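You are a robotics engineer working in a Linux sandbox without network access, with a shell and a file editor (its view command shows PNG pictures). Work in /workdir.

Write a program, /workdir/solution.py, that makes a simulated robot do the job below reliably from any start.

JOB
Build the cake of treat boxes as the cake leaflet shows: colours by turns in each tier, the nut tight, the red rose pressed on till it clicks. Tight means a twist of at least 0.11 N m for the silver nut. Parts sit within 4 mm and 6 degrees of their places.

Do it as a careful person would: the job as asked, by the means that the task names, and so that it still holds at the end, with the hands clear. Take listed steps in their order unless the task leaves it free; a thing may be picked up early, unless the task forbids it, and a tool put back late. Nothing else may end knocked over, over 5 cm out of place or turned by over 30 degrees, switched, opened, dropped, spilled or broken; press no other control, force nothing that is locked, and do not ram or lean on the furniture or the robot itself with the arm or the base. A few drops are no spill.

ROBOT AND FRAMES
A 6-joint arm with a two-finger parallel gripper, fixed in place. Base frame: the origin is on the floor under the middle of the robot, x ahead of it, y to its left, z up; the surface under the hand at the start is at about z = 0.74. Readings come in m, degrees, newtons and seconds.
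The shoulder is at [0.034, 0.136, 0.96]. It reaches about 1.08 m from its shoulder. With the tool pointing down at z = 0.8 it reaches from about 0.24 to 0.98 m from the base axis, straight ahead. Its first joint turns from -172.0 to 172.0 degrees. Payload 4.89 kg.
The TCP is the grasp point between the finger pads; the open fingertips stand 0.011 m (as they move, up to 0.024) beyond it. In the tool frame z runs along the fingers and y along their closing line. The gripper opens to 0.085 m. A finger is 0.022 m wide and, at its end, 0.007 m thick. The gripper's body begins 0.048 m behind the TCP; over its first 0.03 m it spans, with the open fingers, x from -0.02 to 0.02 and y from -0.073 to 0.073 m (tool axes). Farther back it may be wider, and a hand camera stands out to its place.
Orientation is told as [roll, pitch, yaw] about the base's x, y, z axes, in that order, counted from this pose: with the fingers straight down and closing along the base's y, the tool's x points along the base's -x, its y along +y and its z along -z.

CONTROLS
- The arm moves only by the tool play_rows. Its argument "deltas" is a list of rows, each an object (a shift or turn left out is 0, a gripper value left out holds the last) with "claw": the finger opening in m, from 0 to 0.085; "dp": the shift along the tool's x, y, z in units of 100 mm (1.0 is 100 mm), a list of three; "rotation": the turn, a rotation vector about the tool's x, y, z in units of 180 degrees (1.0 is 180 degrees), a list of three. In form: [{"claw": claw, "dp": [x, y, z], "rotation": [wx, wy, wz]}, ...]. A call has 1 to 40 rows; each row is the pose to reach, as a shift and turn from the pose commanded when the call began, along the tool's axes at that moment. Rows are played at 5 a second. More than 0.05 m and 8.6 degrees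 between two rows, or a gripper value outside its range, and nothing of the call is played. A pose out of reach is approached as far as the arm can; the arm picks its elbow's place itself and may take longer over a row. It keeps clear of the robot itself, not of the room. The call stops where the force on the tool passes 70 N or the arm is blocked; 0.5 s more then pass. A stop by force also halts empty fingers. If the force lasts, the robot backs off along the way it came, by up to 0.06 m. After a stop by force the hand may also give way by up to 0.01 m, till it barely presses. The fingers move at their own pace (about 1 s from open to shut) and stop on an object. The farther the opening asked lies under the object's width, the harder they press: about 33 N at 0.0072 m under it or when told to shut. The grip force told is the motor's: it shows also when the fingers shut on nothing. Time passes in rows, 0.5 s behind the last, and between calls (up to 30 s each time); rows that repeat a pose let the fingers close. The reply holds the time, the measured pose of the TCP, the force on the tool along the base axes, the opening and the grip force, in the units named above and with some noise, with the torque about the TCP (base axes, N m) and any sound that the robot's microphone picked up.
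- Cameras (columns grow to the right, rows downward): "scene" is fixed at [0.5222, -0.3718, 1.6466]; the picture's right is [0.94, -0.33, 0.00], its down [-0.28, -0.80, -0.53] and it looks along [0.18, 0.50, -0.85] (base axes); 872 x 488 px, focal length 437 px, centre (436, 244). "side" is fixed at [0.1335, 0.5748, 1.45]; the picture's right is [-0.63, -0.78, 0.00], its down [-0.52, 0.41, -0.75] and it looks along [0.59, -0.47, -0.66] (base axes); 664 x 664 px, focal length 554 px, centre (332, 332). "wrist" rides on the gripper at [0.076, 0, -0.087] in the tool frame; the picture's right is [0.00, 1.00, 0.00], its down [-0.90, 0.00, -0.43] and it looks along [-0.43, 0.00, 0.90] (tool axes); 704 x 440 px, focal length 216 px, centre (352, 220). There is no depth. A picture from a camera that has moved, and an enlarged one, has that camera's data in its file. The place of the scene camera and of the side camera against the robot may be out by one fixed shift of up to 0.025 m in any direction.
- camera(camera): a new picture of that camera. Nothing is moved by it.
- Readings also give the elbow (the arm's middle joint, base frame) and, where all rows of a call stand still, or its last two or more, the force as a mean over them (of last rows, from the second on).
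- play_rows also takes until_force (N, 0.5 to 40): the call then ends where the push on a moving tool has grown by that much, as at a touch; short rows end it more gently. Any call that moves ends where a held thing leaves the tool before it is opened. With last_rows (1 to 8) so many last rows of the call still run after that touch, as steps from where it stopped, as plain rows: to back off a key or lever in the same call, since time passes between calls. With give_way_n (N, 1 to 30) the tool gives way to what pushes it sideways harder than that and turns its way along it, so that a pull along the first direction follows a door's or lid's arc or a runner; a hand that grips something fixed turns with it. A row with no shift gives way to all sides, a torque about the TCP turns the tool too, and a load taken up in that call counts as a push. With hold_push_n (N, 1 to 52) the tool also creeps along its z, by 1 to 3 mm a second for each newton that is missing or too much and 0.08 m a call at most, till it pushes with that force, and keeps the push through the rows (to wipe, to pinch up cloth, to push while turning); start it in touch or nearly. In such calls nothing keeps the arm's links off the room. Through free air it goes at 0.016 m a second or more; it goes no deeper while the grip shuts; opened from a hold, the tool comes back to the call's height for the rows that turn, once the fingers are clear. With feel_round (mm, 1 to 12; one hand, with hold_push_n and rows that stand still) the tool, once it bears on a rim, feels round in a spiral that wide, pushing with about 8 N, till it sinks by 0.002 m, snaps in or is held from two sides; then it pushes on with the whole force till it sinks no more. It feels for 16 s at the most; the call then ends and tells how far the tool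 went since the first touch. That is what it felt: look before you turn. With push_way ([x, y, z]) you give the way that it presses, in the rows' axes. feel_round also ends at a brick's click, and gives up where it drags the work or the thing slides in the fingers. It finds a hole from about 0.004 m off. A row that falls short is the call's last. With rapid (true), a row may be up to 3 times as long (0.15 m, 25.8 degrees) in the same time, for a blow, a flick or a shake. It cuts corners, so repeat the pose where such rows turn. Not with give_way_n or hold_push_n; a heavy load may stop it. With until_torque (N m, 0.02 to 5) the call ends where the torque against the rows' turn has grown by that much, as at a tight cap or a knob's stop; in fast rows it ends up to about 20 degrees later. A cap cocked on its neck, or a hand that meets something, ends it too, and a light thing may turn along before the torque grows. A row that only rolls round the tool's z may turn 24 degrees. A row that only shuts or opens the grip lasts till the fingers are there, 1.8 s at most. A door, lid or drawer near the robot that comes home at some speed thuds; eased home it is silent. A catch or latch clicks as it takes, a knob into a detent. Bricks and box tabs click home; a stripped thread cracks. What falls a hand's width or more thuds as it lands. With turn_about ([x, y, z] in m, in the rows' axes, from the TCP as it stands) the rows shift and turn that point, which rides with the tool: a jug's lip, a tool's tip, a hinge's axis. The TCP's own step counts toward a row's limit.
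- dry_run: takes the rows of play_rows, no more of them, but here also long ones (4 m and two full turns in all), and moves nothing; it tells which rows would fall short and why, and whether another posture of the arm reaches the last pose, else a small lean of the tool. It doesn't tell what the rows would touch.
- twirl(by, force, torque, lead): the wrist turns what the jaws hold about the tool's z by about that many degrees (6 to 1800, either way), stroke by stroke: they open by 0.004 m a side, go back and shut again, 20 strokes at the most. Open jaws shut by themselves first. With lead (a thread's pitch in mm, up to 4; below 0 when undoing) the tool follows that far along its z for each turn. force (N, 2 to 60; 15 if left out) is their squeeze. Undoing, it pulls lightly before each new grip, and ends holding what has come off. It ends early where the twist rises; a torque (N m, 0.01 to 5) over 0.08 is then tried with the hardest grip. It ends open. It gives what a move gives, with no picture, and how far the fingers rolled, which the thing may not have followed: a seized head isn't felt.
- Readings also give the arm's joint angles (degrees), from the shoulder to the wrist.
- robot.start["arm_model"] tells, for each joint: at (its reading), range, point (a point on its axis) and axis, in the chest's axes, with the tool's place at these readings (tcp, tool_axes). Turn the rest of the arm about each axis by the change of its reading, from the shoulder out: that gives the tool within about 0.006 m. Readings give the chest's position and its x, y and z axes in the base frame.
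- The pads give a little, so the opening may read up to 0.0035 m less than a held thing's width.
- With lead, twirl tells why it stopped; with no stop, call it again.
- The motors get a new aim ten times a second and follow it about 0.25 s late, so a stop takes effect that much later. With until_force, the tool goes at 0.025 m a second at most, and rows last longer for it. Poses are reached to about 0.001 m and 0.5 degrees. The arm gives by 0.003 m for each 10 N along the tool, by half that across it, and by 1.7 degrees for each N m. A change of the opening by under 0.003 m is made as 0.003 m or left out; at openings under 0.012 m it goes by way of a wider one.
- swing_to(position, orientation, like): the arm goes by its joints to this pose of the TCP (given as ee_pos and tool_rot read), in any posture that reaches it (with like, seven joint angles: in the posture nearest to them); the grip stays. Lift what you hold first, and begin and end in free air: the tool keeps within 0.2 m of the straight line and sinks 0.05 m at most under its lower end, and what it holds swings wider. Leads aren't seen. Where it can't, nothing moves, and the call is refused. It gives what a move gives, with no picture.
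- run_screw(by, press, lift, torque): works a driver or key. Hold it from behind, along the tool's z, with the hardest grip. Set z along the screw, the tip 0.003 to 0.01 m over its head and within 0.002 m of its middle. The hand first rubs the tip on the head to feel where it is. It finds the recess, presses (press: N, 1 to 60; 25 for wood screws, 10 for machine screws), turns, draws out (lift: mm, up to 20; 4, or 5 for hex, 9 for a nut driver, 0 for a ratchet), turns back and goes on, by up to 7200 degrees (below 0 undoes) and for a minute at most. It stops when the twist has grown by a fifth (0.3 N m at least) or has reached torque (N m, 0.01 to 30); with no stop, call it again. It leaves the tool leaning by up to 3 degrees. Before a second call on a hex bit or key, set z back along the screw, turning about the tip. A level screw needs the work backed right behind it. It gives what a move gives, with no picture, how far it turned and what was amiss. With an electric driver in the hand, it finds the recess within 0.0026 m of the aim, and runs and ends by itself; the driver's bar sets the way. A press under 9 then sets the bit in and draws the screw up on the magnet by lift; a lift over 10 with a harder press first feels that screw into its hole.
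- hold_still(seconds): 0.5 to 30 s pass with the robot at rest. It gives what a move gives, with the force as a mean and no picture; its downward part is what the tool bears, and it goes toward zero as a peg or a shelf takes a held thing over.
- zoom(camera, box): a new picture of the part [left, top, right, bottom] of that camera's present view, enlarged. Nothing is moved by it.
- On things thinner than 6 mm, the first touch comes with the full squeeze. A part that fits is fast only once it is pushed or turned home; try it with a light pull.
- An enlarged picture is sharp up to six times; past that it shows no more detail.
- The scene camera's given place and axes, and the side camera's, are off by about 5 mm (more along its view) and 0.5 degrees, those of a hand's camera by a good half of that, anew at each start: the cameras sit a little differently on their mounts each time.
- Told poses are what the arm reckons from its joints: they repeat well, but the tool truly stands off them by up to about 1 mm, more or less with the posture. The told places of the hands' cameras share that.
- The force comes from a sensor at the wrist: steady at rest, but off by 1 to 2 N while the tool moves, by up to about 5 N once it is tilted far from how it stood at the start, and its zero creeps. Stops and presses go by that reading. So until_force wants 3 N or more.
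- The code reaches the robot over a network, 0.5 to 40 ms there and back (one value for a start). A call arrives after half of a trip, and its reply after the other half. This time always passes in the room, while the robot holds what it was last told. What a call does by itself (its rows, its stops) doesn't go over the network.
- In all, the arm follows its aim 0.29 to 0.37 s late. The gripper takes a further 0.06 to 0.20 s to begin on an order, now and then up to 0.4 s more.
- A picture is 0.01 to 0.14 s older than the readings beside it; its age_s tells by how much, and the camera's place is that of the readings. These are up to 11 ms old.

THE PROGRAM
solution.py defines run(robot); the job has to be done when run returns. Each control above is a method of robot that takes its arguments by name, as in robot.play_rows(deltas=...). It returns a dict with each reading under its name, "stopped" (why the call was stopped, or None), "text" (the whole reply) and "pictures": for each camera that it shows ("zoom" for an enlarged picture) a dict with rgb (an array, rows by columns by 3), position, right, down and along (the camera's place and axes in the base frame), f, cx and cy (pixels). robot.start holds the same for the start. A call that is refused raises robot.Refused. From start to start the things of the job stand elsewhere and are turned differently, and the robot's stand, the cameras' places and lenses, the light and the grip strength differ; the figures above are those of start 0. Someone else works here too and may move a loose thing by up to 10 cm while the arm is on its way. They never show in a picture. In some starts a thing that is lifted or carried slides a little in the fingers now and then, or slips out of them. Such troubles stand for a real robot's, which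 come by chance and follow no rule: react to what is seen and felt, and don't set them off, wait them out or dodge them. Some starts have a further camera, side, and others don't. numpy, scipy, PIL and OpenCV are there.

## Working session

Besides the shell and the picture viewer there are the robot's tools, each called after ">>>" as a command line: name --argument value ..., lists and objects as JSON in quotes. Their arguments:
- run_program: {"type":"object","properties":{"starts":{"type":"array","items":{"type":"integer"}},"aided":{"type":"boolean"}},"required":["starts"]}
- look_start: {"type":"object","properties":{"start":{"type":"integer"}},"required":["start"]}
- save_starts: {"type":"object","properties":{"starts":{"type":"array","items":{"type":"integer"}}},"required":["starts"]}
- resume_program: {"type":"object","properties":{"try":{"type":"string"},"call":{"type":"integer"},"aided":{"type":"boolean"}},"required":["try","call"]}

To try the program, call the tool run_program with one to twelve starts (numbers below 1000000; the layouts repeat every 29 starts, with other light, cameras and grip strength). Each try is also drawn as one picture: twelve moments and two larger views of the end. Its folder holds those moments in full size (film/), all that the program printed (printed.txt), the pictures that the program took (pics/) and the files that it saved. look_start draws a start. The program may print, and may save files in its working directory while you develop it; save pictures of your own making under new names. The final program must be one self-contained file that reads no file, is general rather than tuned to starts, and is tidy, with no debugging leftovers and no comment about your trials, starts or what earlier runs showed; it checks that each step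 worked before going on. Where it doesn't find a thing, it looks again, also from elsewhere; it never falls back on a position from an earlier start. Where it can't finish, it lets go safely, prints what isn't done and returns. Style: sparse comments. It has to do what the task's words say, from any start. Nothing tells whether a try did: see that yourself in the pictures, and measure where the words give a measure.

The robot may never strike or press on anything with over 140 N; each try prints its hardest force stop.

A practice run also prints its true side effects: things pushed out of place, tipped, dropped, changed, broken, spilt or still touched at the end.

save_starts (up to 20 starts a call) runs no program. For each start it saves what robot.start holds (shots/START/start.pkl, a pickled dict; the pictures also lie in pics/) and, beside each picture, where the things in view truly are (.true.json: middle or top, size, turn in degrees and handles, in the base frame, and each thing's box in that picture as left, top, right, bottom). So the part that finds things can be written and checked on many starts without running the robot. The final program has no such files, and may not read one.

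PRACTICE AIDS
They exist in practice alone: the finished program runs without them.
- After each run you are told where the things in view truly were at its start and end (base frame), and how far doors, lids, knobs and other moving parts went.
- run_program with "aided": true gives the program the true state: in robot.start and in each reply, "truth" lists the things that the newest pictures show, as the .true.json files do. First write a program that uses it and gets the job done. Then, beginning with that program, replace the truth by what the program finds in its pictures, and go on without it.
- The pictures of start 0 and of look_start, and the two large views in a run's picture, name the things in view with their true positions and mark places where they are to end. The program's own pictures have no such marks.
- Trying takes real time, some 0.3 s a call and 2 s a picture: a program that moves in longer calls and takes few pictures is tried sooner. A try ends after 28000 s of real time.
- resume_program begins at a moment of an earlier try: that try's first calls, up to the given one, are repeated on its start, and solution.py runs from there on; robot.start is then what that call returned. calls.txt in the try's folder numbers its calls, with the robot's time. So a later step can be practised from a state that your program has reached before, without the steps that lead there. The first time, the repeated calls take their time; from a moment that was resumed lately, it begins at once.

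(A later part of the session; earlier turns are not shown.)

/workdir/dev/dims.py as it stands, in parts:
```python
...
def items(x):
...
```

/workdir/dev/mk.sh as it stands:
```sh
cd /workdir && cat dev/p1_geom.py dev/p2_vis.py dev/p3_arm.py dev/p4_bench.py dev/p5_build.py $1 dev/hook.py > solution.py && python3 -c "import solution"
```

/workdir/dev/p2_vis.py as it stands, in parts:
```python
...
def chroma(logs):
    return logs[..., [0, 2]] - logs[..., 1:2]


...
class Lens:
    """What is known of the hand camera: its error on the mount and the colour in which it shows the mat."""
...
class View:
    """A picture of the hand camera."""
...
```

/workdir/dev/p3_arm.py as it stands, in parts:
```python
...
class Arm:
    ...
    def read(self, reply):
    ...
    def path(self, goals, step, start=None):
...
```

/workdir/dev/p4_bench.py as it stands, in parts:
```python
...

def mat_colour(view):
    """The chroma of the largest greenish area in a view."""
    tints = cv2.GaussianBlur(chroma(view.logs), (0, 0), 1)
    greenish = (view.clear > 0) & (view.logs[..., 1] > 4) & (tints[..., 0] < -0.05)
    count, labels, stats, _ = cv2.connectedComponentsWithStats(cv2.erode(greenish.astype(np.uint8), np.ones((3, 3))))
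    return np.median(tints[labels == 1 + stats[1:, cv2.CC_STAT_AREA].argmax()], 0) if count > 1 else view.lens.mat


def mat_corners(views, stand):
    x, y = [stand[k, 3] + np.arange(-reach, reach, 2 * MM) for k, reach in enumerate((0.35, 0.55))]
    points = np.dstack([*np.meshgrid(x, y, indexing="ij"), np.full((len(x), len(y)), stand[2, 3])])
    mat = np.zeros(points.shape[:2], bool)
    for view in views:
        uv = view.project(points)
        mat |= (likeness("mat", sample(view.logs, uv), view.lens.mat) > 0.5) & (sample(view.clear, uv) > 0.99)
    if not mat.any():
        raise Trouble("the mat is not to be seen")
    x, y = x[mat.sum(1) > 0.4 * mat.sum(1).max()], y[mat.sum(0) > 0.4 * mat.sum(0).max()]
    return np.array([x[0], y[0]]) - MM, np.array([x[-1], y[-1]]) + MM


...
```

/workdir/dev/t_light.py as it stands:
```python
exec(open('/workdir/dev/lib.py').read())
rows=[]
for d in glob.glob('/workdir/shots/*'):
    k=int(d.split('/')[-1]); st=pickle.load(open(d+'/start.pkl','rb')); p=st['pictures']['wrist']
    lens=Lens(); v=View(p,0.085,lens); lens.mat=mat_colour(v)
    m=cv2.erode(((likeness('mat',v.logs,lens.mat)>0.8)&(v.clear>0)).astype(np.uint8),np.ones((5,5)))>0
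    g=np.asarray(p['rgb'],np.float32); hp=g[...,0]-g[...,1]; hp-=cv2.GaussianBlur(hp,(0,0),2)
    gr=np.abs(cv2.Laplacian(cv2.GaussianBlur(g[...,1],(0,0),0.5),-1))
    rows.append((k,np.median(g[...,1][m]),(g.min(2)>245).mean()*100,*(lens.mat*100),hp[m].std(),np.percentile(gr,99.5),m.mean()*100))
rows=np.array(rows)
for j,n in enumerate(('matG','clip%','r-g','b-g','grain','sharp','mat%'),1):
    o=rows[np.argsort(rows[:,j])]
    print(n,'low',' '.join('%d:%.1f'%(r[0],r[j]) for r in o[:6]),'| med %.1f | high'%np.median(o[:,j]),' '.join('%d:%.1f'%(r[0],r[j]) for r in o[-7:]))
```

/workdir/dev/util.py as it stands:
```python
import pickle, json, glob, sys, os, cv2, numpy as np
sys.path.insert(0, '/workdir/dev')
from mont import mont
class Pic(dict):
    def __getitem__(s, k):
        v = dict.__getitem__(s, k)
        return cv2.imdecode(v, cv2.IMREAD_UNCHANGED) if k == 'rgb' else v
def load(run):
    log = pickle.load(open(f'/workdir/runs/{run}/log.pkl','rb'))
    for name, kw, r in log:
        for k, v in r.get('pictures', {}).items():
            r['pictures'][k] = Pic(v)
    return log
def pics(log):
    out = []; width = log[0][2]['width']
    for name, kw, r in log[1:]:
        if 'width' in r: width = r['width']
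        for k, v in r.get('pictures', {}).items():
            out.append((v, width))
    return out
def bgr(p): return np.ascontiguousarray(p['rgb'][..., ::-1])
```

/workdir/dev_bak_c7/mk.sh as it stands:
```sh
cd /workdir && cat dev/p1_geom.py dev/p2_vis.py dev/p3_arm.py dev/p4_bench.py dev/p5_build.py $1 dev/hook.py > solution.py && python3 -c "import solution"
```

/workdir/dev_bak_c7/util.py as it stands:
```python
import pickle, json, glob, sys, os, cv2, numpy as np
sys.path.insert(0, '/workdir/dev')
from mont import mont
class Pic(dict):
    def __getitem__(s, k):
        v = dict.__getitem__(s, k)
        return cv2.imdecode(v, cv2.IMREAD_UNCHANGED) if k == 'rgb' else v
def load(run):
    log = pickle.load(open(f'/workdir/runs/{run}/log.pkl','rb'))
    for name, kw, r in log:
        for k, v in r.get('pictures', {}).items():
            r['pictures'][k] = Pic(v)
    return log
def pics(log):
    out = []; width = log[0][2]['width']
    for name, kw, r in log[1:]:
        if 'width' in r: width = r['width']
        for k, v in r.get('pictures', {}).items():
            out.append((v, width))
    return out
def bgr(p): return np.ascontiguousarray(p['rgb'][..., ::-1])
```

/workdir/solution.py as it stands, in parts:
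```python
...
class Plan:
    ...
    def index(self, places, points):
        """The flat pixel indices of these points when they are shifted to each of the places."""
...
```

```bash
cd /workdir && export OMP_NUM_THREADS=1 OPENBLAS_NUM_THREADS=1 && cat dev/lib.py && python3 dev/t_light.py && cat > dev/t_mat.py <<'EOF'
exec(open('/workdir/dev/lib.py').read())
for k in [137,163,190,143,144,135,134,139,193,185,191,192,0]:
    st=pickle.load(open('/workdir/shots/%d/start.pkl'%k,'rb')); p=st['pictures']['wrist']
    lens=Lens(); v=View(p,0.085,lens); m=mat_colour(v)
    t=cv2.GaussianBlur(chroma(v.logs),(0,0),1)
    ok=(v.clear>0)
    h,e=np.histogram(t[...,0][ok&(v.logs[...,1]>4)],bins=np.arange(-0.4,0.62,0.04))
    print(k,m.round(3),'bright>4: %.2f'%(v.logs[...,1][ok]>4).mean(),' '.join('%.2f:%d'%(a,100*b/h.sum()) for a,b in zip(e,h) if b>0.01*h.sum()))
EOF
python3 dev/t_mat.py
```

```text
import sys; sys.path.insert(0,'/workdir/dev')
from util import *
for _f in ('p1_geom','p2_vis','p3_arm','p4_bench','p5_build'):
    exec(compile(open(f'/workdir/dev/{_f}.py').read(), _f, 'exec'))
np.set_printoptions(precision=2, suppress=True, linewidth=200)
def draw(view, rgb, things, scale=1, others=True, col=(0,255,0)):
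    im = cv2.resize(np.ascontiguousarray(rgb[..., ::-1]), None, fx=scale, fy=scale, interpolation=cv2.INTER_CUBIC)
    for t in things:
        pts, w, uv, n = seen_edges(t.kind, t.pose, view, [o for o in things if o is not t] if others else ())
        for (u, v) in (uv + 0.5) * scale - 0.5:
            cv2.circle(im, (int(u*16), int(v*16)), 10, col, -1, cv2.LINE_AA, 4)
    return im
matG low 137:90.0 49:96.0 191:99.0 192:101.0 28:102.0 132:103.0 | med 125.0 | high 180:148.0 152:149.0 174:149.0 10:152.0 193:155.0 185:156.0 26:168.0
clip% low 3:0.0 194:0.0 134:0.0 176:0.0 159:0.0 165:0.0 | med 0.0 | high 167:1.1 138:1.2 177:2.3 152:3.6 1:5.3 193:6.3 26:10.3
r-g low 190:-23.9 144:-21.4 13:-21.1 143:-21.1 191:-20.9 176:-20.5 | med -14.4 | high 116:-9.6 135:-9.0 186:-8.9 134:-8.8 139:-8.3 163:-6.7 137:-6.1
b-g low 192:-17.7 135:-16.8 141:-16.3 188:-16.2 134:-16.0 12:-15.8 | med -9.7 | high 132:-4.7 138:-4.5 144:-4.0 1:-4.0 177:-3.5 190:-2.9 143:-1.2
grain low 137:0.7 166:0.8 159:0.8 153:0.8 140:0.8 11:0.8 | med 1.0 | high 161:1.5 155:1.5 191:1.5 141:1.6 124:1.6 150:1.6 20:1.6
sharp low 125:29.9 124:31.0 120:33.9 140:35.6 121:35.7 170:36.6 | med 73.0 | high 0:155.7 167:155.8 23:162.4 195:163.4 155:167.1 148:167.5 26:195.0
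mat% low 156:1.6 163:2.1 154:2.5 122:2.6 158:2.6 162:2.6 | med 7.6 | high 177:14.4 16:14.5 2:14.8 193:15.1 167:18.2 195:18.7 119:18.9
137 [-0.06 -0.11] bright>4: 0.98 -0.08:7 -0.04:9 -0.00:1 0.04:1 0.08:1 0.12:1 0.16:11 0.20:16 0.24:13 0.28:10 0.32:20 0.36:4
163 [-0.07 -0.13] bright>4: 0.93 -0.08:3 -0.04:1 -0.00:1 0.04:1 0.08:1 0.12:4 0.16:17 0.20:7 0.24:19 0.28:34 0.32:8
190 [-0.24 -0.03] bright>4: 0.99 -0.28:9 -0.24:7 -0.20:1 -0.12:1 -0.08:1 -0.04:14 -0.00:15 0.04:17 0.08:6 0.12:16 0.16:4
143 [-0.21 -0.01] bright>4: 0.99 -0.24:8 -0.20:2 -0.04:2 -0.00:29 0.04:6 0.08:17 0.12:18 0.16:9 0.20:1
144 [-0.21 -0.04] bright>4: 0.99 -0.24:9 -0.20:2 -0.08:1 -0.04:8 -0.00:28 0.04:5 0.08:20 0.12:14 0.16:5
135 [-0.09 -0.17] bright>4: 0.99 -0.12:15 -0.08:6 -0.04:1 -0.00:1 0.04:2 0.08:9 0.12:20 0.16:6 0.20:21 0.24:8 0.28:4 0.32:1
134 [-0.09 -0.16] bright>4: 0.99 -0.12:11 -0.08:6 -0.04:1 -0.00:2 0.04:9 0.08:4 0.12:12 0.16:8 0.20:13 0.24:18 0.28:7
139 [-0.08 -0.16] bright>4: 0.93 -0.12:3 -0.08:3 0.12:11 0.16:10 0.20:12 0.24:21 0.28:29 0.32:4
193 [-0.13 -0.09] bright>4: 0.99 -0.16:15 -0.12:7 -0.08:1 -0.04:5 -0.00:11 0.04:4 0.08:15 0.12:8 0.16:22 0.20:4 0.24:1
185 [-0.1  -0.15] bright>4: 1.00 -0.12:9 -0.08:2 -0.04:3 -0.00:5 0.04:1 0.08:5 0.12:16 0.16:8 0.20:15 0.24:25 0.28:6
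191 [-0.21 -0.1 ] bright>4: 0.94 -0.24:5 -0.20:1 -0.04:1 -0.00:6 0.04:13 0.08:10 0.12:28 0.16:26 0.20:2
192 [-0.11 -0.18] bright>4: 0.99 -0.16:4 -0.12:11 -0.08:1 -0.00:1 0.04:4 0.08:11 0.12:12 0.16:11 0.20:9 0.24:24 0.28:5
0 [-0.12 -0.15] bright>4: 1.00 -0.16:6 -0.12:7 -0.08:1 -0.04:3 -0.00:8 0.04:3 0.08:12 0.12:8 0.16:15 0.20:15 0.24:13 0.28:1
```

```bash
cd /workdir && export OMP_NUM_THREADS=1 OPENBLAS_NUM_THREADS=1 && cat dev/off.py dev/util.py; sed -n 1,40p dev/t_reg.py; ls runs | tail -30; ls runs/$(ls runs | tail -1) runs/$(ls runs | tail -1)/pics | head -30
```

```text
exec(open('/workdir/dev/lib.py').read())
Thing.__repr__ = lambda t: "<%s %s yaw %.0f tilt %.0f s %.2f>" % (t.kind.name, (t.pose[:3, 3] / MM).round(1), yaw(t.pose) / DEG, tilt(t.pose) / DEG, t.score)
def note(*a): print(*a)
def snap(*a): pass
def getview(f,lens,opening=0.085):
    p=json.load(open(f[:-3]+'json')); p['rgb']=cv2.imread(f)[...,::-1]; return View(p,opening,lens),p
class R: pass
def setup(d, shot):
    r=R(); r.start=pickle.load(open(f'/workdir/shots/{shot}/start.pkl','rb'))
    B=Baker(r); lens=B.arm.lens
    v,p=getview(d+'/pics/002_wrist.png',lens); lens.mat=mat_colour(v)
    low, high = np.array([0.3, -0.5]), np.array([1.05, 0.6])
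    st=Plan(v,low,high,0.75+RIM).propose(OUTLINE, grid(low, high, 3 * MM), [frame(0.75 * Z)], 1)[0].pose
    vs=[getview(f,lens)[0] for f in sorted(glob.glob(d+'/pics/*zoom.png'))[:8]]
    st=calibrate(st,vs,5*MM); st[2,3]=0.7495; st=calibrate(st,vs,0.1*MM)
    B.bench=Bench(st,vs[:6]); B.bench.take_stock(vs[:6])
    return B
import pickle, json, glob, sys, os, cv2, numpy as np
sys.path.insert(0, '/workdir/dev')
from mont import mont
class Pic(dict):
    def __getitem__(s, k):
        v = dict.__getitem__(s, k)
        return cv2.imdecode(v, cv2.IMREAD_UNCHANGED) if k == 'rgb' else v
def load(run):
    log = pickle.load(open(f'/workdir/runs/{run}/log.pkl','rb'))
    for name, kw, r in log:
        for k, v in r.get('pictures', {}).items():
            r['pictures'][k] = Pic(v)
    return log
def pics(log):
    out = []; width = log[0][2]['width']
    for name, kw, r in log[1:]:
        if 'width' in r: width = r['width']
        for k, v in r.get('pictures', {}).items():
            out.append((v, width))
    return out
def bgr(p): return np.ascontiguousarray(p['rgb'][..., ::-1])
# usage: t_reg.py SRC GAIN PART [starts]
import sys
SRC,GAIN,PART=sys.argv[1],float(sys.argv[2]),sys.argv[3]
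sys.path.insert(0,'/workdir/dev')
from util import *
for _f in ('p1_geom','p2_vis','p3_arm','p4_bench','p5_build'): exec(compile(open(f'/workdir/{SRC}/{_f}.py').read(), _f, 'exec'))
np.set_printoptions(precision=2, suppress=True, linewidth=200)
Thing.__repr__ = lambda t: "<%s %s y%.0f t%.0f s%.2f>" % (t.kind.name, (t.middle / MM).round(0), yaw(t.pose) / DEG, tilt(t.pose) / DEG, t.score)
def note(*a): pass
def getview(f,lens):
    p=json.load(open(f[:-3]+'json')); im=cv2.imread(f)[...,::-1]
    if GAIN!=1: im=np.clip(im*G,0,255).astype(np.uint8)
    p['rgb']=im; return View(p,0.085,lens)
runs={}
for d in sorted(glob.glob('/workdir/runs/0[1-9]*_start*')):
    if os.path.exists(d+'/pics/002_wrist.png') and len(glob.glob(d+'/pics/*zoom.png'))>12: runs[int(d.split('start')[1])]=d
keys=sorted(runs)
if len(sys.argv)>4: keys=[int(k) for k in sys.argv[4].split(',')]
if PART!='all': keys=keys[int(PART)::2]
NAMES={'cake column':COLUMN,'small cake plate':PLATE,'large blue wedge box':BLUE,'large pink wedge box':PINK,'small green wedge box':GREEN,'small cream wedge box':CREAM}
import time
for k in keys:
    d=runs[k]; lens=Lens(); t0=time.process_time()
    fs=sorted(glob.glob(d+'/pics/*zoom.png'))[:8]
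    G=GAIN/np.mean([np.median(cv2.imread(f)[...,1]) for f in fs[:6]])
    try:
        v=getview(d+'/pics/002_wrist.png',lens); lens.mat=mat_colour(v)
        low, high = np.array([0.3, -0.5]), np.array([1.05, 0.6])
        found=Plan(v,low,high,0.75+RIM).propose(OUTLINE, grid(low, high, 3 * MM), [frame(0.75 * Z)], 1)[0]
        vs=[getview(f,lens) for f in fs]
        st=calibrate(found.pose,vs,5*MM); ag=agreement(STAND,st,vs[6:])[0]; st[2,3]=0.7495; st=calibrate(st,vs,0.1*MM)
        b=Bench(st,vs[:6]) if SRC=='dev' else Bench(st,*mat_corners(vs[:6],st)); b.take_stock(vs[:6])
    except Exception as e:
        print(k,'EXC',repr(e)); continue
    truth={}
    for f in glob.glob(f'/workdir/shots/{k%29}/pics/*.true.json'):
        for x in json.load(open(f))['things']:
            if x['name'] in NAMES: truth[tuple(x['centre'])]=NAMES[x['name']]
    miss=[(kind.name,c) for c,kind in truth.items() if not any(t.kind is kind and norm(t.middle-c)<0.009 for t in b.loose)]
    false=[t for t in b.loose if t.kind not in (NUT,ROSE) and not any(t.kind is kind and norm(t.middle-c)<0.009 for c,kind in truth.items())]
023_start71
024_start71
025_start71
026_start71
027_start70
028_start68
029_start68
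029_start71
029_start74
029_start75
029_start76
029_start77
029_start87
029_start90
030_start87
031_start87
032_start20
032_start21
032_start22
032_start23
032_start24
032_start25
032_start26
032_start27
032_start28
032_start49
033_start20
036_start20
036_start26
036_start49
runs/036_start49:
calls.txt
film
film.png
log.pkl
out.txt
pics
printed.txt
snaps.pkl
solution.py

runs/036_start49/pics:
000_scene.json
000_scene.png
000_side.json
000_side.png
000_wrist.json
000_wrist.png
002_wrist.json
002_wrist.png
004_zoom.json
004_zoom.png
007_zoom.json
007_zoom.png
009_zoom.json
009_zoom.png
011_zoom.json
011_zoom.png
014_zoom.json
014_zoom.png
```

```bash
cd /workdir && export OMP_NUM_THREADS=1 OPENBLAS_NUM_THREADS=1 && cat > dev/t_mat.py <<'EOF'
exec(open('/workdir/dev/lib.py').read())
def mat2(view):
    tints = cv2.GaussianBlur(chroma(view.logs), (0, 0), 1)
    lit = (view.clear > 0) & (view.logs[..., 1] > np.median(view.logs[..., 1]) - 0.7)
    greenish = lit & (tints[..., 0] < np.percentile(tints[lit][:, 0], 3) + 0.05)
    count, labels, stats, _ = cv2.connectedComponentsWithStats(cv2.erode(greenish.astype(np.uint8), np.ones((3, 3))))
    m=labels == 1 + stats[1:, cv2.CC_STAT_AREA].argmax()
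    return np.median(tints[m], 0), m.mean()
runs={}
for d in sorted(glob.glob('/workdir/runs/0[1-9]*_start*')):
    if os.path.exists(d+'/pics/002_wrist.png') and len(glob.glob(d+'/pics/*zoom.png'))>12: runs[int(d.split('start')[1])]=d
out=[]
for k,d in sorted(runs.items()):
    f=d+'/pics/002_wrist.png'
    p=json.load(open(f[:-3]+'json')); p['rgb']=cv2.imread(f)[...,::-1]
    v=View(p,0.085,Lens()); a=mat_colour(v); b,share=mat2(v)
    out.append((k,*(100*(b-a)),100*share))
out=np.array(out); print(np.abs(out[:,1:3]).max(0), out[:,3].min(), out[:,3].max()); print(out[np.argsort(-np.abs(out[:,1]))[:6]])
out=[]
for d in glob.glob('/workdir/shots/*'):
    k=int(d.split('/')[-1]); p=pickle.load(open(d+'/start.pkl','rb'))['pictures']['wrist']
    v=View(p,0.085,Lens()); a=mat_colour(v); b,share=mat2(v)
    out.append((k,*(100*(b-a)),100*share))
out=np.array(out); print(np.abs(out[:,1:3]).max(0), out[:,3].min(), out[:,3].max()); print(out[np.argsort(-np.abs(out[:,1]))[:6]])
EOF
python3 dev/t_mat.py
```

```text
[0.56 0.07] 7.883199896694215 16.248063016528928
[[66.   -0.56 -0.06 11.22]
 [13.   -0.47 -0.07  9.9 ]
 [ 1.   -0.42  0.02 11.64]
 [36.   -0.38  0.01 12.71]
 [88.   -0.35  0.02 11.  ]
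 [63.   -0.34 -0.01  9.95]]
[2.19 3.49] 1.2067407024793388 18.297714359504134
[[163.     2.19   1.26   1.27]
 [137.     2.13  -3.49  10.35]
 [183.    -1.03  -0.57   3.53]
 [117.    -0.71  -0.29   3.22]
 [140.    -0.48   0.21  11.13]
 [190.    -0.47  -0.13  10.63]]
```

```bash
cd /workdir && python3 - <<'EOF'
p='dev/p4_bench.py'; s=open(p).read()
old=s[s.index('def mat_colour(view):'):s.index('def mat_corners')]
new='''def mat_colour(view):
    """The chroma of the largest of the greenest areas in a view."""
    tints = cv2.GaussianBlur(chroma(view.logs), (0, 0), 1)
    lit = (view.clear > 0) & (view.logs[..., 1] > np.median(view.logs[..., 1]) - 0.7)
    greenest = lit & (tints[..., 0] < np.percentile(tints[lit][:, 0], 3) + 0.07)
    count, labels, stats, _ = cv2.connectedComponentsWithStats(cv2.erode(greenest.astype(np.uint8), np.ones((3, 3))))
    return np.median(tints[labels == 1 + stats[1:, cv2.CC_STAT_AREA].argmax()], 0) if count > 1 else view.lens.mat


'''
open(p,'w').write(s.replace(old,new))
EOF
export OMP_NUM_THREADS=1 OPENBLAS_NUM_THREADS=1; python3 dev/t_mat.py; python3 dev/t_light.py | sed -n 3,4p; sh dev/mk.sh; wc -l solution.py
```

```text
[0.15 0.04] 7.883199896694215 16.248063016528928
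[[88.   -0.15  0.04 11.  ]
 [ 1.   -0.14  0.03 11.64]
 [66.   -0.13  0.01 11.22]
 [67.   -0.12  0.02  7.9 ]
 [36.   -0.12  0.02 12.71]
 [60.   -0.12  0.03 16.06]]
[0.4  0.23] 1.2067407024793388 18.297714359504134
[[165.    -0.4   -0.23   3.77]
 [140.    -0.33   0.14  11.13]
 [146.    -0.22  -0.14   4.49]
 [  0.    -0.18   0.05   8.94]
 [136.    -0.15  -0.    10.43]
 [195.    -0.13   0.03  17.14]]
r-g low 190:-24.3 144:-21.7 143:-21.4 13:-21.3 191:-21.1 176:-20.8 | med -14.4 | high 116:-9.6 135:-8.9 186:-8.7 134:-8.7 139:-8.1 163:-4.4 137:-3.9
b-g low 192:-17.7 135:-16.8 141:-16.2 188:-16.1 134:-16.0 12:-15.8 | med -9.8 | high 132:-4.7 138:-4.5 144:-4.1 1:-4.0 177:-3.5 190:-3.0 143:-1.2
1611 solution.py
```

>>> run_program --starts '[137,163,193,185,190,143,191,125,124,152]'

```text
start 137: the program ran to its end; ended at 1000 s after 437 calls; force stops 0; side effects: none; picture: runs/041_start137/film.png
truly, at the start (base frame, m): cake column middle [0.463, 0.131, 0.771], turned -32.0 degrees; small cake plate middle [0.695, -0.246, 0.775], turned -174.0 degrees; large blue wedge box middle [0.746, 0.196, 0.777], turned -85.0 degrees; large pink wedge box middle [0.624, 0.191, 0.777], turned 171.0 degrees; large blue wedge box middle [0.52, 0.193, 0.777], turned -177.0 degrees; large pink wedge box middle [0.728, 0.284, 0.777], turned 176.0 degrees; large blue wedge box middle [0.624, 0.286, 0.777], turned -170.0 degrees; large pink wedge box middle [0.484, 0.314, 0.777], turned -60.0 degrees; large blue wedge box middle [0.783, 0.393, 0.777], turned -148.0 degrees; large pink wedge box middle [0.624, 0.377, 0.777], turned -177.0 degrees; small green wedge box middle [0.59, -0.134, 0.772], turned -173.0 degrees; small cream wedge box middle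 [0.531, -0.206, 0.772], turned -104.0 degrees; small green wedge box middle [0.59, -0.311, 0.772], turned -177.0 degrees; small cream wedge box middle [0.453, -0.092, 0.772], turned 171.0 degrees; small green wedge box middle [0.446, -0.205, 0.772], turned 105.0 degrees; small cream wedge box middle [0.454, -0.293, 0.772], turned 168.0 degrees
truly, at the end (base frame, m): cake column middle [0.647, 0.03, 0.797], turned -22.0 degrees; small cake plate middle [0.695, -0.246, 0.775], turned -174.0 degrees; large blue wedge box middle [0.746, 0.196, 0.777], turned -85.0 degrees; large pink wedge box middle [0.651, 0.183, 0.777], turned -180.0 degrees; large blue wedge box middle [0.52, 0.193, 0.777], turned -177.0 degrees; large pink wedge box middle [0.74, -0.095, 0.777], turned 120.0 degrees; large blue wedge box middle [0.624, 0.286, 0.777], turned -170.0 degrees; large pink wedge box middle [0.484, 0.314, 0.777], turned -60.0 degrees; large blue wedge box middle [0.783, 0.393, 0.777], turned -148.0 degrees; large pink wedge box middle [0.624, 0.377, 0.777], turned -177.0 degrees; small green wedge box middle [0.59, -0.134, 0.772], turned -173.0 degrees; small cream wedge box middle [0.531, -0.206, 0.772], turned -104.0 degrees; small green wedge box middle [0.59, -0.311, 0.772], turned -177.0 degrees; small cream wedge box middle [0.453, -0.092, 0.772], turned 171.0 degrees; small green wedge box middle [0.446, -0.205, 0.772], turned 105.0 degrees; small cream wedge box middle [0.454, -0.293, 0.772], turned 168.0 degrees

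start 163: the program ran to its end; ended at 871 s after 378 calls; force stops 0; side effects: none; picture: runs/041_start163/film.png
truly, at the start (base frame, m): cake column middle [0.495, 0.151, 0.771], turned 74.0 degrees; small cake plate middle [0.79, -0.201, 0.775], turned 71.0 degrees; large blue wedge box middle [0.778, 0.243, 0.777], turned -173.0 degrees; large pink wedge box middle [0.674, 0.241, 0.777], turned 171.0 degrees; large blue wedge box middle [0.546, 0.253, 0.777], turned -23.0 degrees; large pink wedge box middle [0.778, 0.333, 0.777], turned 176.0 degrees; large blue wedge box middle [0.674, 0.335, 0.777], turned -170.0 degrees; large pink wedge box middle [0.555, 0.377, 0.777], turned -128.0 degrees; large blue wedge box middle [0.778, 0.425, 0.777], turned 171.0 degrees; large pink wedge box middle [0.681, 0.424, 0.777], turned -95.0 degrees; small green wedge box middle [0.64, -0.085, 0.772], turned -173.0 degrees; small cream wedge box middle [0.64, -0.174, 0.772], turned 171.0 degrees; small green wedge box middle [0.64, -0.261, 0.772], turned -177.0 degrees; small cream wedge box middle [0.518, -0.07, 0.772], turned -4.0 degrees; small green wedge box middle [0.513, -0.174, 0.772], turned -58.0 degrees; small cream wedge box middle [0.497, -0.258, 0.772], turned -126.0 degrees
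truly, at the end (base frame, m): cake column middle [0.697, 0.08, 0.797], turned 61.0 degrees; small cake plate middle [0.696, 0.08, 0.844], turned 85.0 degrees; large blue wedge box middle [0.697, 0.126, 0.803], turned 90.0 degrees; large pink wedge box middle [0.73, 0.113, 0.803], turned 45.0 degrees; large blue wedge box middle [0.651, 0.08, 0.803], turned 180.0 degrees; large pink wedge box middle [0.664, 0.112, 0.803], turned 134.0 degrees; large blue wedge box middle [0.697, 0.034, 0.803], turned -91.0 degrees; large pink wedge box middle [0.665, 0.047, 0.803], turned -135.0 degrees; large blue wedge box middle [0.744, 0.08, 0.803], turned 0.0 degrees; large pink wedge box middle [0.73, 0.047, 0.803], turned -45.0 degrees; small green wedge box middle [0.724, 0.096, 0.844], turned 30.0 degrees; small cream wedge box middle [0.669, 0.064, 0.844], turned -150.0 degrees; small green wedge box middle [0.696, 0.048, 0.844], turned -91.0 degrees; small cream wedge box middle [0.696, 0.111, 0.844], turned 89.0 degrees; small green wedge box middle [0.669, 0.096, 0.844], turned 149.0 degrees; small cream wedge box middle [0.722, 0.065, 0.844], turned -31.0 degrees

start 193: the program ran to its end; ended at 882 s after 388 calls; force stops 0; side effects: none; picture: runs/041_start193/film.png
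truly, at the start (base frame, m): cake column middle [0.49, 0.231, 0.771], turned 172.0 degrees; small cake plate middle [0.722, -0.137, 0.775], turned 101.0 degrees; large blue wedge box middle [0.728, 0.293, 0.777], turned -173.0 degrees; large pink wedge box middle [0.624, 0.291, 0.777], turned 171.0 degrees; large blue wedge box middle [0.458, 0.332, 0.777], turned -34.0 degrees; large pink wedge box middle [0.728, 0.383, 0.777], turned 176.0 degrees; large blue wedge box middle [0.624, 0.385, 0.777], turned -170.0 degrees; large pink wedge box middle [0.471, 0.447, 0.777], turned -145.0 degrees; large blue wedge box middle [0.776, 0.479, 0.777], turned -133.0 degrees; large pink wedge box middle [0.624, 0.476, 0.777], turned -177.0 degrees; small green wedge box middle [0.639, -0.007, 0.772], turned 157.0 degrees; small cream wedge box middle [0.59, -0.124, 0.772], turned 171.0 degrees; small green wedge box middle [0.613, -0.215, 0.772], turned -168.0 degrees; small cream wedge box middle [0.541, -0.036, 0.772], turned 51.0 degrees; small green wedge box middle [0.448, -0.104, 0.772], turned 112.0 degrees; small cream wedge box middle [0.466, -0.192, 0.772], turned -133.0 degrees
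truly, at the end (base frame, m): cake column middle [0.647, 0.131, 0.797], turned 150.0 degrees; small cake plate middle [0.647, 0.13, 0.844], turned 123.0 degrees; large blue wedge box middle [0.647, 0.176, 0.803], turned 90.0 degrees; large pink wedge box middle [0.68, 0.163, 0.803], turned 45.0 degrees; large blue wedge box middle [0.6, 0.131, 0.803], turned 179.0 degrees; large pink wedge box middle [0.614, 0.163, 0.803], turned 135.0 degrees; large blue wedge box middle [0.647, 0.084, 0.803], turned -90.0 degrees; large pink wedge box middle [0.614, 0.098, 0.803], turned -137.0 degrees; large blue wedge box middle [0.693, 0.131, 0.803], turned 0.0 degrees; large pink wedge box middle [0.68, 0.098, 0.803], turned -45.0 degrees; small green wedge box middle [0.674, 0.146, 0.844], turned 30.0 degrees; small cream wedge box middle [0.62, 0.113, 0.844], turned -150.0 degrees; small green wedge box middle [0.648, 0.098, 0.844], turned -90.0 degrees; small cream wedge box middle [0.647, 0.161, 0.844], turned 90.0 degrees; small green wedge box middle [0.621, 0.145, 0.844], turned 150.0 degrees; small cream wedge box middle [0.674, 0.114, 0.844], turned -30.0 degrees

start 185: the program ran to its end; ended at 885 s after 394 calls; force stops 0; side effects: none; picture: runs/041_start185/film.png
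truly, at the start (base frame, m): cake column middle [0.688, 0.409, 0.771], turned -163.0 degrees; small cake plate middle [0.889, -0.211, 0.775], turned -79.0 degrees; large blue wedge box middle [0.891, 0.233, 0.777], turned 36.0 degrees; large pink wedge box middle [0.774, 0.241, 0.777], turned 171.0 degrees; large blue wedge box middle [0.613, 0.218, 0.777], turned 177.0 degrees; large pink wedge box middle [0.878, 0.333, 0.777], turned 176.0 degrees; large blue wedge box middle [0.774, 0.335, 0.777], turned -170.0 degrees; large pink wedge box middle [0.615, 0.378, 0.777], turned 173.0 degrees; large blue wedge box middle [0.878, 0.425, 0.777], turned 171.0 degrees; large pink wedge box middle [0.774, 0.426, 0.777], turned -177.0 degrees; small green wedge box middle [0.721, -0.098, 0.772], turned 0.0 degrees; small cream wedge box middle [0.67, -0.191, 0.772], turned 64.0 degrees; small green wedge box middle [0.768, -0.261, 0.772], turned 129.0 degrees; small cream wedge box middle [0.655, -0.085, 0.772], turned 176.0 degrees; small green wedge box middle [0.575, -0.185, 0.769], turned 142.0 degrees; small cream wedge box middle [0.655, -0.276, 0.772], turned -103.0 degrees
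truly, at the end (base frame, m): cake column middle [0.797, 0.081, 0.797], turned 174.0 degrees; small cake plate middle [0.796, 0.08, 0.844], turned -53.0 degrees; large blue wedge box middle [0.797, 0.126, 0.803], turned 90.0 degrees; large pink wedge box middle [0.83, 0.113, 0.803], turned 45.0 degrees; large blue wedge box middle [0.752, 0.08, 0.803], turned 180.0 degrees; large pink wedge box middle [0.765, 0.112, 0.803], turned 135.0 degrees; large blue wedge box middle [0.797, 0.034, 0.803], turned -90.0 degrees; large pink wedge box middle [0.765, 0.048, 0.803], turned -135.0 degrees; large blue wedge box middle [0.843, 0.08, 0.803], turned 0.0 degrees; large pink wedge box middle [0.829, 0.048, 0.803], turned -45.0 degrees; small green wedge box middle [0.823, 0.097, 0.844], turned 32.0 degrees; small cream wedge box middle [0.77, 0.064, 0.844], turned -150.0 degrees; small green wedge box middle [0.769, 0.096, 0.844], turned 151.0 degrees; small cream wedge box middle [0.796, 0.112, 0.844], turned 91.0 degrees; small green wedge box middle [0.797, 0.049, 0.844], turned -90.0 degrees; small cream wedge box middle [0.824, 0.065, 0.844], turned -30.0 degrees

start 190: the program ran to its end; ended at 883 s after 379 calls; force stops 0; side effects: none; picture: runs/041_start190/film.png
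truly, at the start (base frame, m): cake column middle [0.544, 0.142, 0.771], turned -90.0 degrees; small cake plate middle [0.784, -0.146, 0.775], turned 7.0 degrees; large blue wedge box middle [0.824, 0.25, 0.777], turned 168.0 degrees; large pink wedge box middle [0.674, 0.241, 0.777], turned 171.0 degrees; large blue wedge box middle [0.527, 0.218, 0.777], turned -30.0 degrees; large pink wedge box middle [0.778, 0.334, 0.777], turned 176.0 degrees; large blue wedge box middle [0.674, 0.336, 0.777], turned -170.0 degrees; large pink wedge box middle [0.57, 0.335, 0.777], turned -173.0 degrees; large blue wedge box middle [0.789, 0.435, 0.777], turned -11.0 degrees; large pink wedge box middle [0.59, 0.42, 0.777], turned 5.0 degrees; small green wedge box middle [0.581, -0.075, 0.772], turned -27.0 degrees; small cream wedge box middle [0.608, -0.172, 0.772], turned 160.0 degrees; small green wedge box middle [0.666, -0.268, 0.772], turned -168.0 degrees; small cream wedge box middle [0.487, -0.019, 0.772], turned 51.0 degrees; small green wedge box middle [0.508, -0.119, 0.772], turned 77.0 degrees; small cream wedge box middle [0.555, -0.26, 0.772], turned -173.0 degrees
truly, at the end (base frame, m): cake column middle [0.697, 0.08, 0.797], turned -162.0 degrees; small cake plate middle [0.697, 0.08, 0.844], turned 25.0 degrees; large blue wedge box middle [0.698, 0.126, 0.803], turned 90.0 degrees; large pink wedge box middle [0.729, 0.112, 0.803], turned 45.0 degrees; large blue wedge box middle [0.651, 0.08, 0.803], turned 180.0 degrees; large pink wedge box middle [0.665, 0.048, 0.803], turned -135.0 degrees; large blue wedge box middle [0.697, 0.034, 0.803], turned -91.0 degrees; large pink wedge box middle [0.665, 0.113, 0.803], turned 135.0 degrees; large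 blue wedge box middle [0.743, 0.08, 0.803], turned 0.0 degrees; large pink wedge box middle [0.729, 0.048, 0.803], turned -45.0 degrees; small green wedge box middle [0.723, 0.095, 0.844], turned 29.0 degrees; small cream wedge box middle [0.669, 0.065, 0.844], turned -150.0 degrees; small green wedge box middle [0.697, 0.05, 0.844], turned -90.0 degrees; small cream wedge box middle [0.696, 0.11, 0.844], turned 90.0 degrees; small green wedge box middle [0.67, 0.095, 0.844], turned 150.0 degrees; small cream wedge box middle [0.723, 0.065, 0.844], turned -31.0 degrees

start 143: the program ran to its end; ended at 904 s after 401 calls; force stops 0; side effects: none; picture: runs/041_start143/film.png
truly, at the start (base frame, m): cake column middle [0.547, 0.199, 0.771], turned 30.0 degrees; small cake plate middle [0.804, -0.202, 0.775], turned -90.0 degrees; large blue wedge box middle [0.828, 0.143, 0.777], turned -173.0 degrees; large pink wedge box middle [0.73, 0.141, 0.777], turned 86.0 degrees; large blue wedge box middle [0.62, 0.143, 0.777], turned -177.0 degrees; large pink wedge box middle [0.828, 0.234, 0.777], turned 176.0 degrees; large blue wedge box middle [0.641, 0.3, 0.777], turned 87.0 degrees; large pink wedge box middle [0.555, 0.281, 0.777], turned 94.0 degrees; large blue wedge box middle [0.86, 0.323, 0.777], turned 86.0 degrees; large pink wedge box middle [0.77, 0.331, 0.777], turned 114.0 degrees; small green wedge box middle [0.678, -0.2, 0.772], turned 112.0 degrees; small cream wedge box middle [0.69, -0.273, 0.772], turned 171.0 degrees; small green wedge box middle [0.745, -0.342, 0.772], turned -8.0 degrees; small cream wedge box middle [0.591, -0.155, 0.772], turned 9.0 degrees; small green wedge box middle [0.588, -0.279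, 0.772], turned 114.0 degrees; small cream wedge box middle [0.639, -0.375, 0.772], turned -33.0 degrees
truly, at the end (base frame, m): cake column middle [0.747, -0.02, 0.797], turned 7.0 degrees; small cake plate middle [0.747, -0.02, 0.844], turned -73.0 degrees; large blue wedge box middle [0.748, 0.026, 0.803], turned 90.0 degrees; large pink wedge box middle [0.779, 0.012, 0.803], turned 45.0 degrees; large blue wedge box middle [0.701, -0.019, 0.803], turned 180.0 degrees; large pink wedge box middle [0.715, 0.013, 0.803], turned 135.0 degrees; large blue wedge box middle [0.746, -0.065, 0.803], turned -91.0 degrees; large pink wedge box middle [0.714, -0.051, 0.803], turned -135.0 degrees; large blue wedge box middle [0.792, -0.02, 0.803], turned 0.0 degrees; large pink wedge box middle [0.779, -0.053, 0.803], turned -46.0 degrees; small green wedge box middle [0.773, -0.005, 0.844], turned 30.0 degrees; small cream wedge box middle [0.72, -0.035, 0.844], turned -150.0 degrees; small green wedge box middle [0.746, -0.05, 0.844], turned -91.0 degrees; small cream wedge box middle [0.747, 0.011, 0.844], turned 90.0 degrees; small green wedge box middle [0.72, -0.005, 0.844], turned 150.0 degrees; small cream wedge box middle [0.772, -0.035, 0.844], turned -30.0 degrees

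start 191: the program ran to its end; ended at 908 s after 403 calls; force stops 0; side effects: none; picture: runs/041_start191/film.png
truly, at the start (base frame, m): cake column middle [0.494, 0.403, 0.771], turned 153.0 degrees; small cake plate middle [0.785, -0.082, 0.775], turned -176.0 degrees; large blue wedge box middle [0.798, 0.278, 0.777], turned 32.0 degrees; large pink wedge box middle [0.674, 0.291, 0.777], turned 171.0 degrees; large blue wedge box middle [0.541, 0.281, 0.777], turned 153.0 degrees; large pink wedge box middle [0.778, 0.383, 0.777], turned 176.0 degrees; large blue wedge box middle [0.674, 0.385, 0.777], turned -170.0 degrees; large pink wedge box middle [0.57, 0.385, 0.777], turned -173.0 degrees; large blue wedge box middle [0.783, 0.49, 0.777], turned -31.0 degrees; large pink wedge box middle [0.674, 0.476, 0.777], turned -177.0 degrees; small green wedge box middle [0.646, -0.03, 0.772], turned 120.0 degrees; small cream wedge box middle [0.677, -0.109, 0.772], turned 21.0 degrees; small green wedge box middle [0.675, -0.224, 0.772], turned -49.0 degrees; small cream wedge box middle [0.555, -0.035, 0.772], turned 176.0 degrees; small green wedge box middle [0.475, -0.084, 0.769], turned -112.0 degrees; small cream wedge box middle [0.517, -0.195, 0.772], turned -56.0 degrees
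truly, at the end (base frame, m): cake column middle [0.697, 0.131, 0.797], turned 137.0 degrees; small cake plate middle [0.698, 0.13, 0.844], turned -164.0 degrees; large blue wedge box middle [0.697, 0.176, 0.803], turned 89.0 degrees; large pink wedge box middle [0.73, 0.164, 0.803], turned 45.0 degrees; large blue wedge box middle [0.651, 0.13, 0.803], turned 180.0 degrees; large pink wedge box middle [0.665, 0.098, 0.803], turned -135.0 degrees; large blue wedge box middle [0.697, 0.085, 0.803], turned -91.0 degrees; large pink wedge box middle [0.665, 0.163, 0.803], turned 134.0 degrees; large blue wedge box middle [0.743, 0.131, 0.803], turned 0.0 degrees; large pink wedge box middle [0.729, 0.098, 0.803], turned -46.0 degrees; small green wedge box middle [0.724, 0.146, 0.844], turned 30.0 degrees; small cream wedge box middle [0.671, 0.115, 0.844], turned -150.0 degrees; small green wedge box middle [0.67, 0.146, 0.844], turned 149.0 degrees; small cream wedge box middle [0.697, 0.161, 0.844], turned 89.0 degrees; small green wedge box middle [0.698, 0.099, 0.844], turned -91.0 degrees; small cream wedge box middle [0.725, 0.115, 0.844], turned -32.0 degrees

start 125: the program ran to its end; ended at 926 s after 410 calls; force stops 0; side effects: none; picture: runs/041_start125/film.png
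truly, at the start (base frame, m): cake column middle [0.694, 0.042, 0.771], turned -90.0 degrees; small cake plate middle [0.894, -0.271, 0.775], turned 86.0 degrees; large blue wedge box middle [0.928, 0.143, 0.777], turned -173.0 degrees; large pink wedge box middle [0.824, 0.141, 0.777], turned 171.0 degrees; large blue wedge box middle [0.677, 0.123, 0.777], turned -102.0 degrees; large pink wedge box middle [0.928, 0.234, 0.777], turned 176.0 degrees; large blue wedge box middle [0.824, 0.236, 0.777], turned -170.0 degrees; large pink wedge box middle [0.72, 0.235, 0.777], turned -173.0 degrees; large blue wedge box middle [0.946, 0.34, 0.777], turned -98.0 degrees; large pink wedge box middle [0.756, 0.344, 0.777], turned -150.0 degrees; small green wedge box middle [0.79, -0.184, 0.772], turned -173.0 degrees; small cream wedge box middle [0.79, -0.273, 0.772], turned 171.0 degrees; small green wedge box middle [0.813, -0.369, 0.772], turned -86.0 degrees; small cream wedge box middle [0.674, -0.189, 0.772], turned 120.0 degrees; small green wedge box middle [0.691, -0.304, 0.772], turned 21.0 degrees; small cream wedge box middle [0.665, -0.391, 0.772], turned 136.0 degrees
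truly, at the end (base frame, m): cake column middle [0.847, -0.02, 0.797], turned -129.0 degrees; small cake plate middle [0.847, -0.02, 0.844], turned 99.0 degrees; large blue wedge box middle [0.847, 0.026, 0.803], turned 90.0 degrees; large pink wedge box middle [0.88, 0.013, 0.803], turned 45.0 degrees; large blue wedge box middle [0.801, -0.019, 0.803], turned 180.0 degrees; large pink wedge box middle [0.814, -0.051, 0.803], turned -136.0 degrees; large blue wedge box middle [0.847, -0.065, 0.803], turned -90.0 degrees; large pink wedge box middle [0.815, 0.013, 0.803], turned 135.0 degrees; large blue wedge box middle [0.893, -0.019, 0.803], turned 1.0 degrees; large pink wedge box middle [0.879, -0.052, 0.803], turned -45.0 degrees; small green wedge box middle [0.874, -0.003, 0.844], turned 30.0 degrees; small cream wedge box middle [0.82, -0.036, 0.844], turned -150.0 degrees; small green wedge box middle [0.847, -0.05, 0.844], turned -90.0 degrees; small cream wedge box middle [0.847, 0.012, 0.844], turned 90.0 degrees; small green wedge box middle [0.82, -0.003, 0.844], turned 150.0 degrees; small cream wedge box middle [0.874, -0.036, 0.844], turned -30.0 degrees

start 124: the program ran to its end; ended at 858 s after 386 calls; force stops 0; side effects: none; picture: runs/041_start124/film.png
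truly, at the start (base frame, m): cake column middle [0.64, 0.266, 0.771], turned -38.0 degrees; small cake plate middle [0.848, -0.22, 0.775], turned 0.0 degrees; large blue wedge box middle [0.859, 0.193, 0.777], turned 177.0 degrees; large pink wedge box middle [0.724, 0.191, 0.777], turned 171.0 degrees; large blue wedge box middle [0.62, 0.193, 0.777], turned -177.0 degrees; large pink wedge box middle [0.828, 0.284, 0.777], turned 176.0 degrees; large blue wedge box middle [0.724, 0.286, 0.777], turned -170.0 degrees; large pink wedge box middle [0.566, 0.343, 0.777], turned 167.0 degrees; large blue wedge box middle [0.851, 0.361, 0.777], turned 0.0 degrees; large pink wedge box middle [0.724, 0.377, 0.777], turned -177.0 degrees; small green wedge box middle [0.677, -0.117, 0.772], turned -89.0 degrees; small cream wedge box middle [0.739, -0.249, 0.772], turned -99.0 degrees; small green wedge box middle [0.76, -0.333, 0.772], turned -62.0 degrees; small cream wedge box middle [0.544, -0.126, 0.772], turned 167.0 degrees; small green wedge box middle [0.545, -0.236, 0.772], turned 19.0 degrees; small cream wedge box middle [0.583, -0.33, 0.772], turned 100.0 degrees
truly, at the end (base frame, m): cake column middle [0.747, 0.03, 0.797], turned -53.0 degrees; small cake plate middle [0.747, 0.03, 0.844], turned 13.0 degrees; large blue wedge box middle [0.747, 0.077, 0.803], turned 90.0 degrees; large pink wedge box middle [0.779, 0.063, 0.803], turned 44.0 degrees; large blue wedge box middle [0.7, 0.03, 0.803], turned 180.0 degrees; large pink wedge box middle [0.715, 0.064, 0.803], turned 136.0 degrees; large blue wedge box middle [0.746, -0.016, 0.803], turned -90.0 degrees; large pink wedge box middle [0.779, -0.003, 0.803], turned -46.0 degrees; large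 blue wedge box middle [0.793, 0.03, 0.803], turned -2.0 degrees; large pink wedge box middle [0.714, -0.003, 0.803], turned -135.0 degrees; small green wedge box middle [0.773, 0.045, 0.844], turned 30.0 degrees; small cream wedge box middle [0.72, 0.014, 0.844], turned -150.0 degrees; small green wedge box middle [0.746, -0.001, 0.844], turned -90.0 degrees; small cream wedge box middle [0.747, 0.06, 0.844], turned 90.0 degrees; small green wedge box middle [0.719, 0.045, 0.844], turned 150.0 degrees; small cream wedge box middle [0.773, 0.015, 0.844], turned -31.0 degrees

start 152: the program ran to its end; ended at 859 s after 383 calls; force stops 0; side effects: none; picture: runs/041_start152/film.png
truly, at the start (base frame, m): cake column middle [0.478, 0.119, 0.761], turned -54.0 degrees; small cake plate middle [0.778, -0.218, 0.775], turned 148.0 degrees; large blue wedge box middle [0.778, 0.193, 0.777], turned -173.0 degrees; large pink wedge box middle [0.674, 0.191, 0.777], turned 171.0 degrees; large blue wedge box middle [0.499, 0.208, 0.777], turned 6.0 degrees; large pink wedge box middle [0.778, 0.284, 0.777], turned 176.0 degrees; large blue wedge box middle [0.674, 0.286, 0.777], turned -170.0 degrees; large pink wedge box middle [0.517, 0.303, 0.777], turned 105.0 degrees; large blue wedge box middle [0.778, 0.375, 0.777], turned 171.0 degrees; large pink wedge box middle [0.674, 0.377, 0.777], turned -177.0 degrees; small green wedge box middle [0.616, -0.163, 0.772], turned -178.0 degrees; small cream wedge box middle [0.657, -0.242, 0.772], turned 103.0 degrees; small green wedge box middle [0.61, -0.345, 0.772], turned 15.0 degrees; small cream wedge box middle [0.555, -0.135, 0.772], turned 176.0 degrees; small green wedge box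 middle [0.537, -0.245, 0.772], turned 138.0 degrees; small cream wedge box middle [0.533, -0.328, 0.772], turned 84.0 degrees
truly, at the end (base frame, m): cake column middle [0.698, 0.03, 0.797], turned -33.0 degrees; small cake plate middle [0.698, 0.03, 0.844], turned 172.0 degrees; large blue wedge box middle [0.699, 0.076, 0.803], turned 90.0 degrees; large pink wedge box middle [0.731, 0.062, 0.803], turned 45.0 degrees; large blue wedge box middle [0.653, 0.031, 0.803], turned 180.0 degrees; large pink wedge box middle [0.667, 0.063, 0.803], turned 135.0 degrees; large blue wedge box middle [0.697, -0.015, 0.803], turned -90.0 degrees; large pink wedge box middle [0.666, -0.001, 0.803], turned -135.0 degrees; large blue wedge box middle [0.744, 0.03, 0.803], turned 0.0 degrees; large pink wedge box middle [0.73, -0.002, 0.803], turned -46.0 degrees; small green wedge box middle [0.725, 0.045, 0.844], turned 29.0 degrees; small cream wedge box middle [0.672, 0.015, 0.844], turned -150.0 degrees; small green wedge box middle [0.699, -0.001, 0.844], turned -91.0 degrees; small cream wedge box middle [0.699, 0.061, 0.844], turned 90.0 degrees; small green wedge box middle [0.672, 0.046, 0.844], turned 150.0 degrees; small cream wedge box middle [0.725, 0.014, 0.844], turned -31.0 degrees
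```

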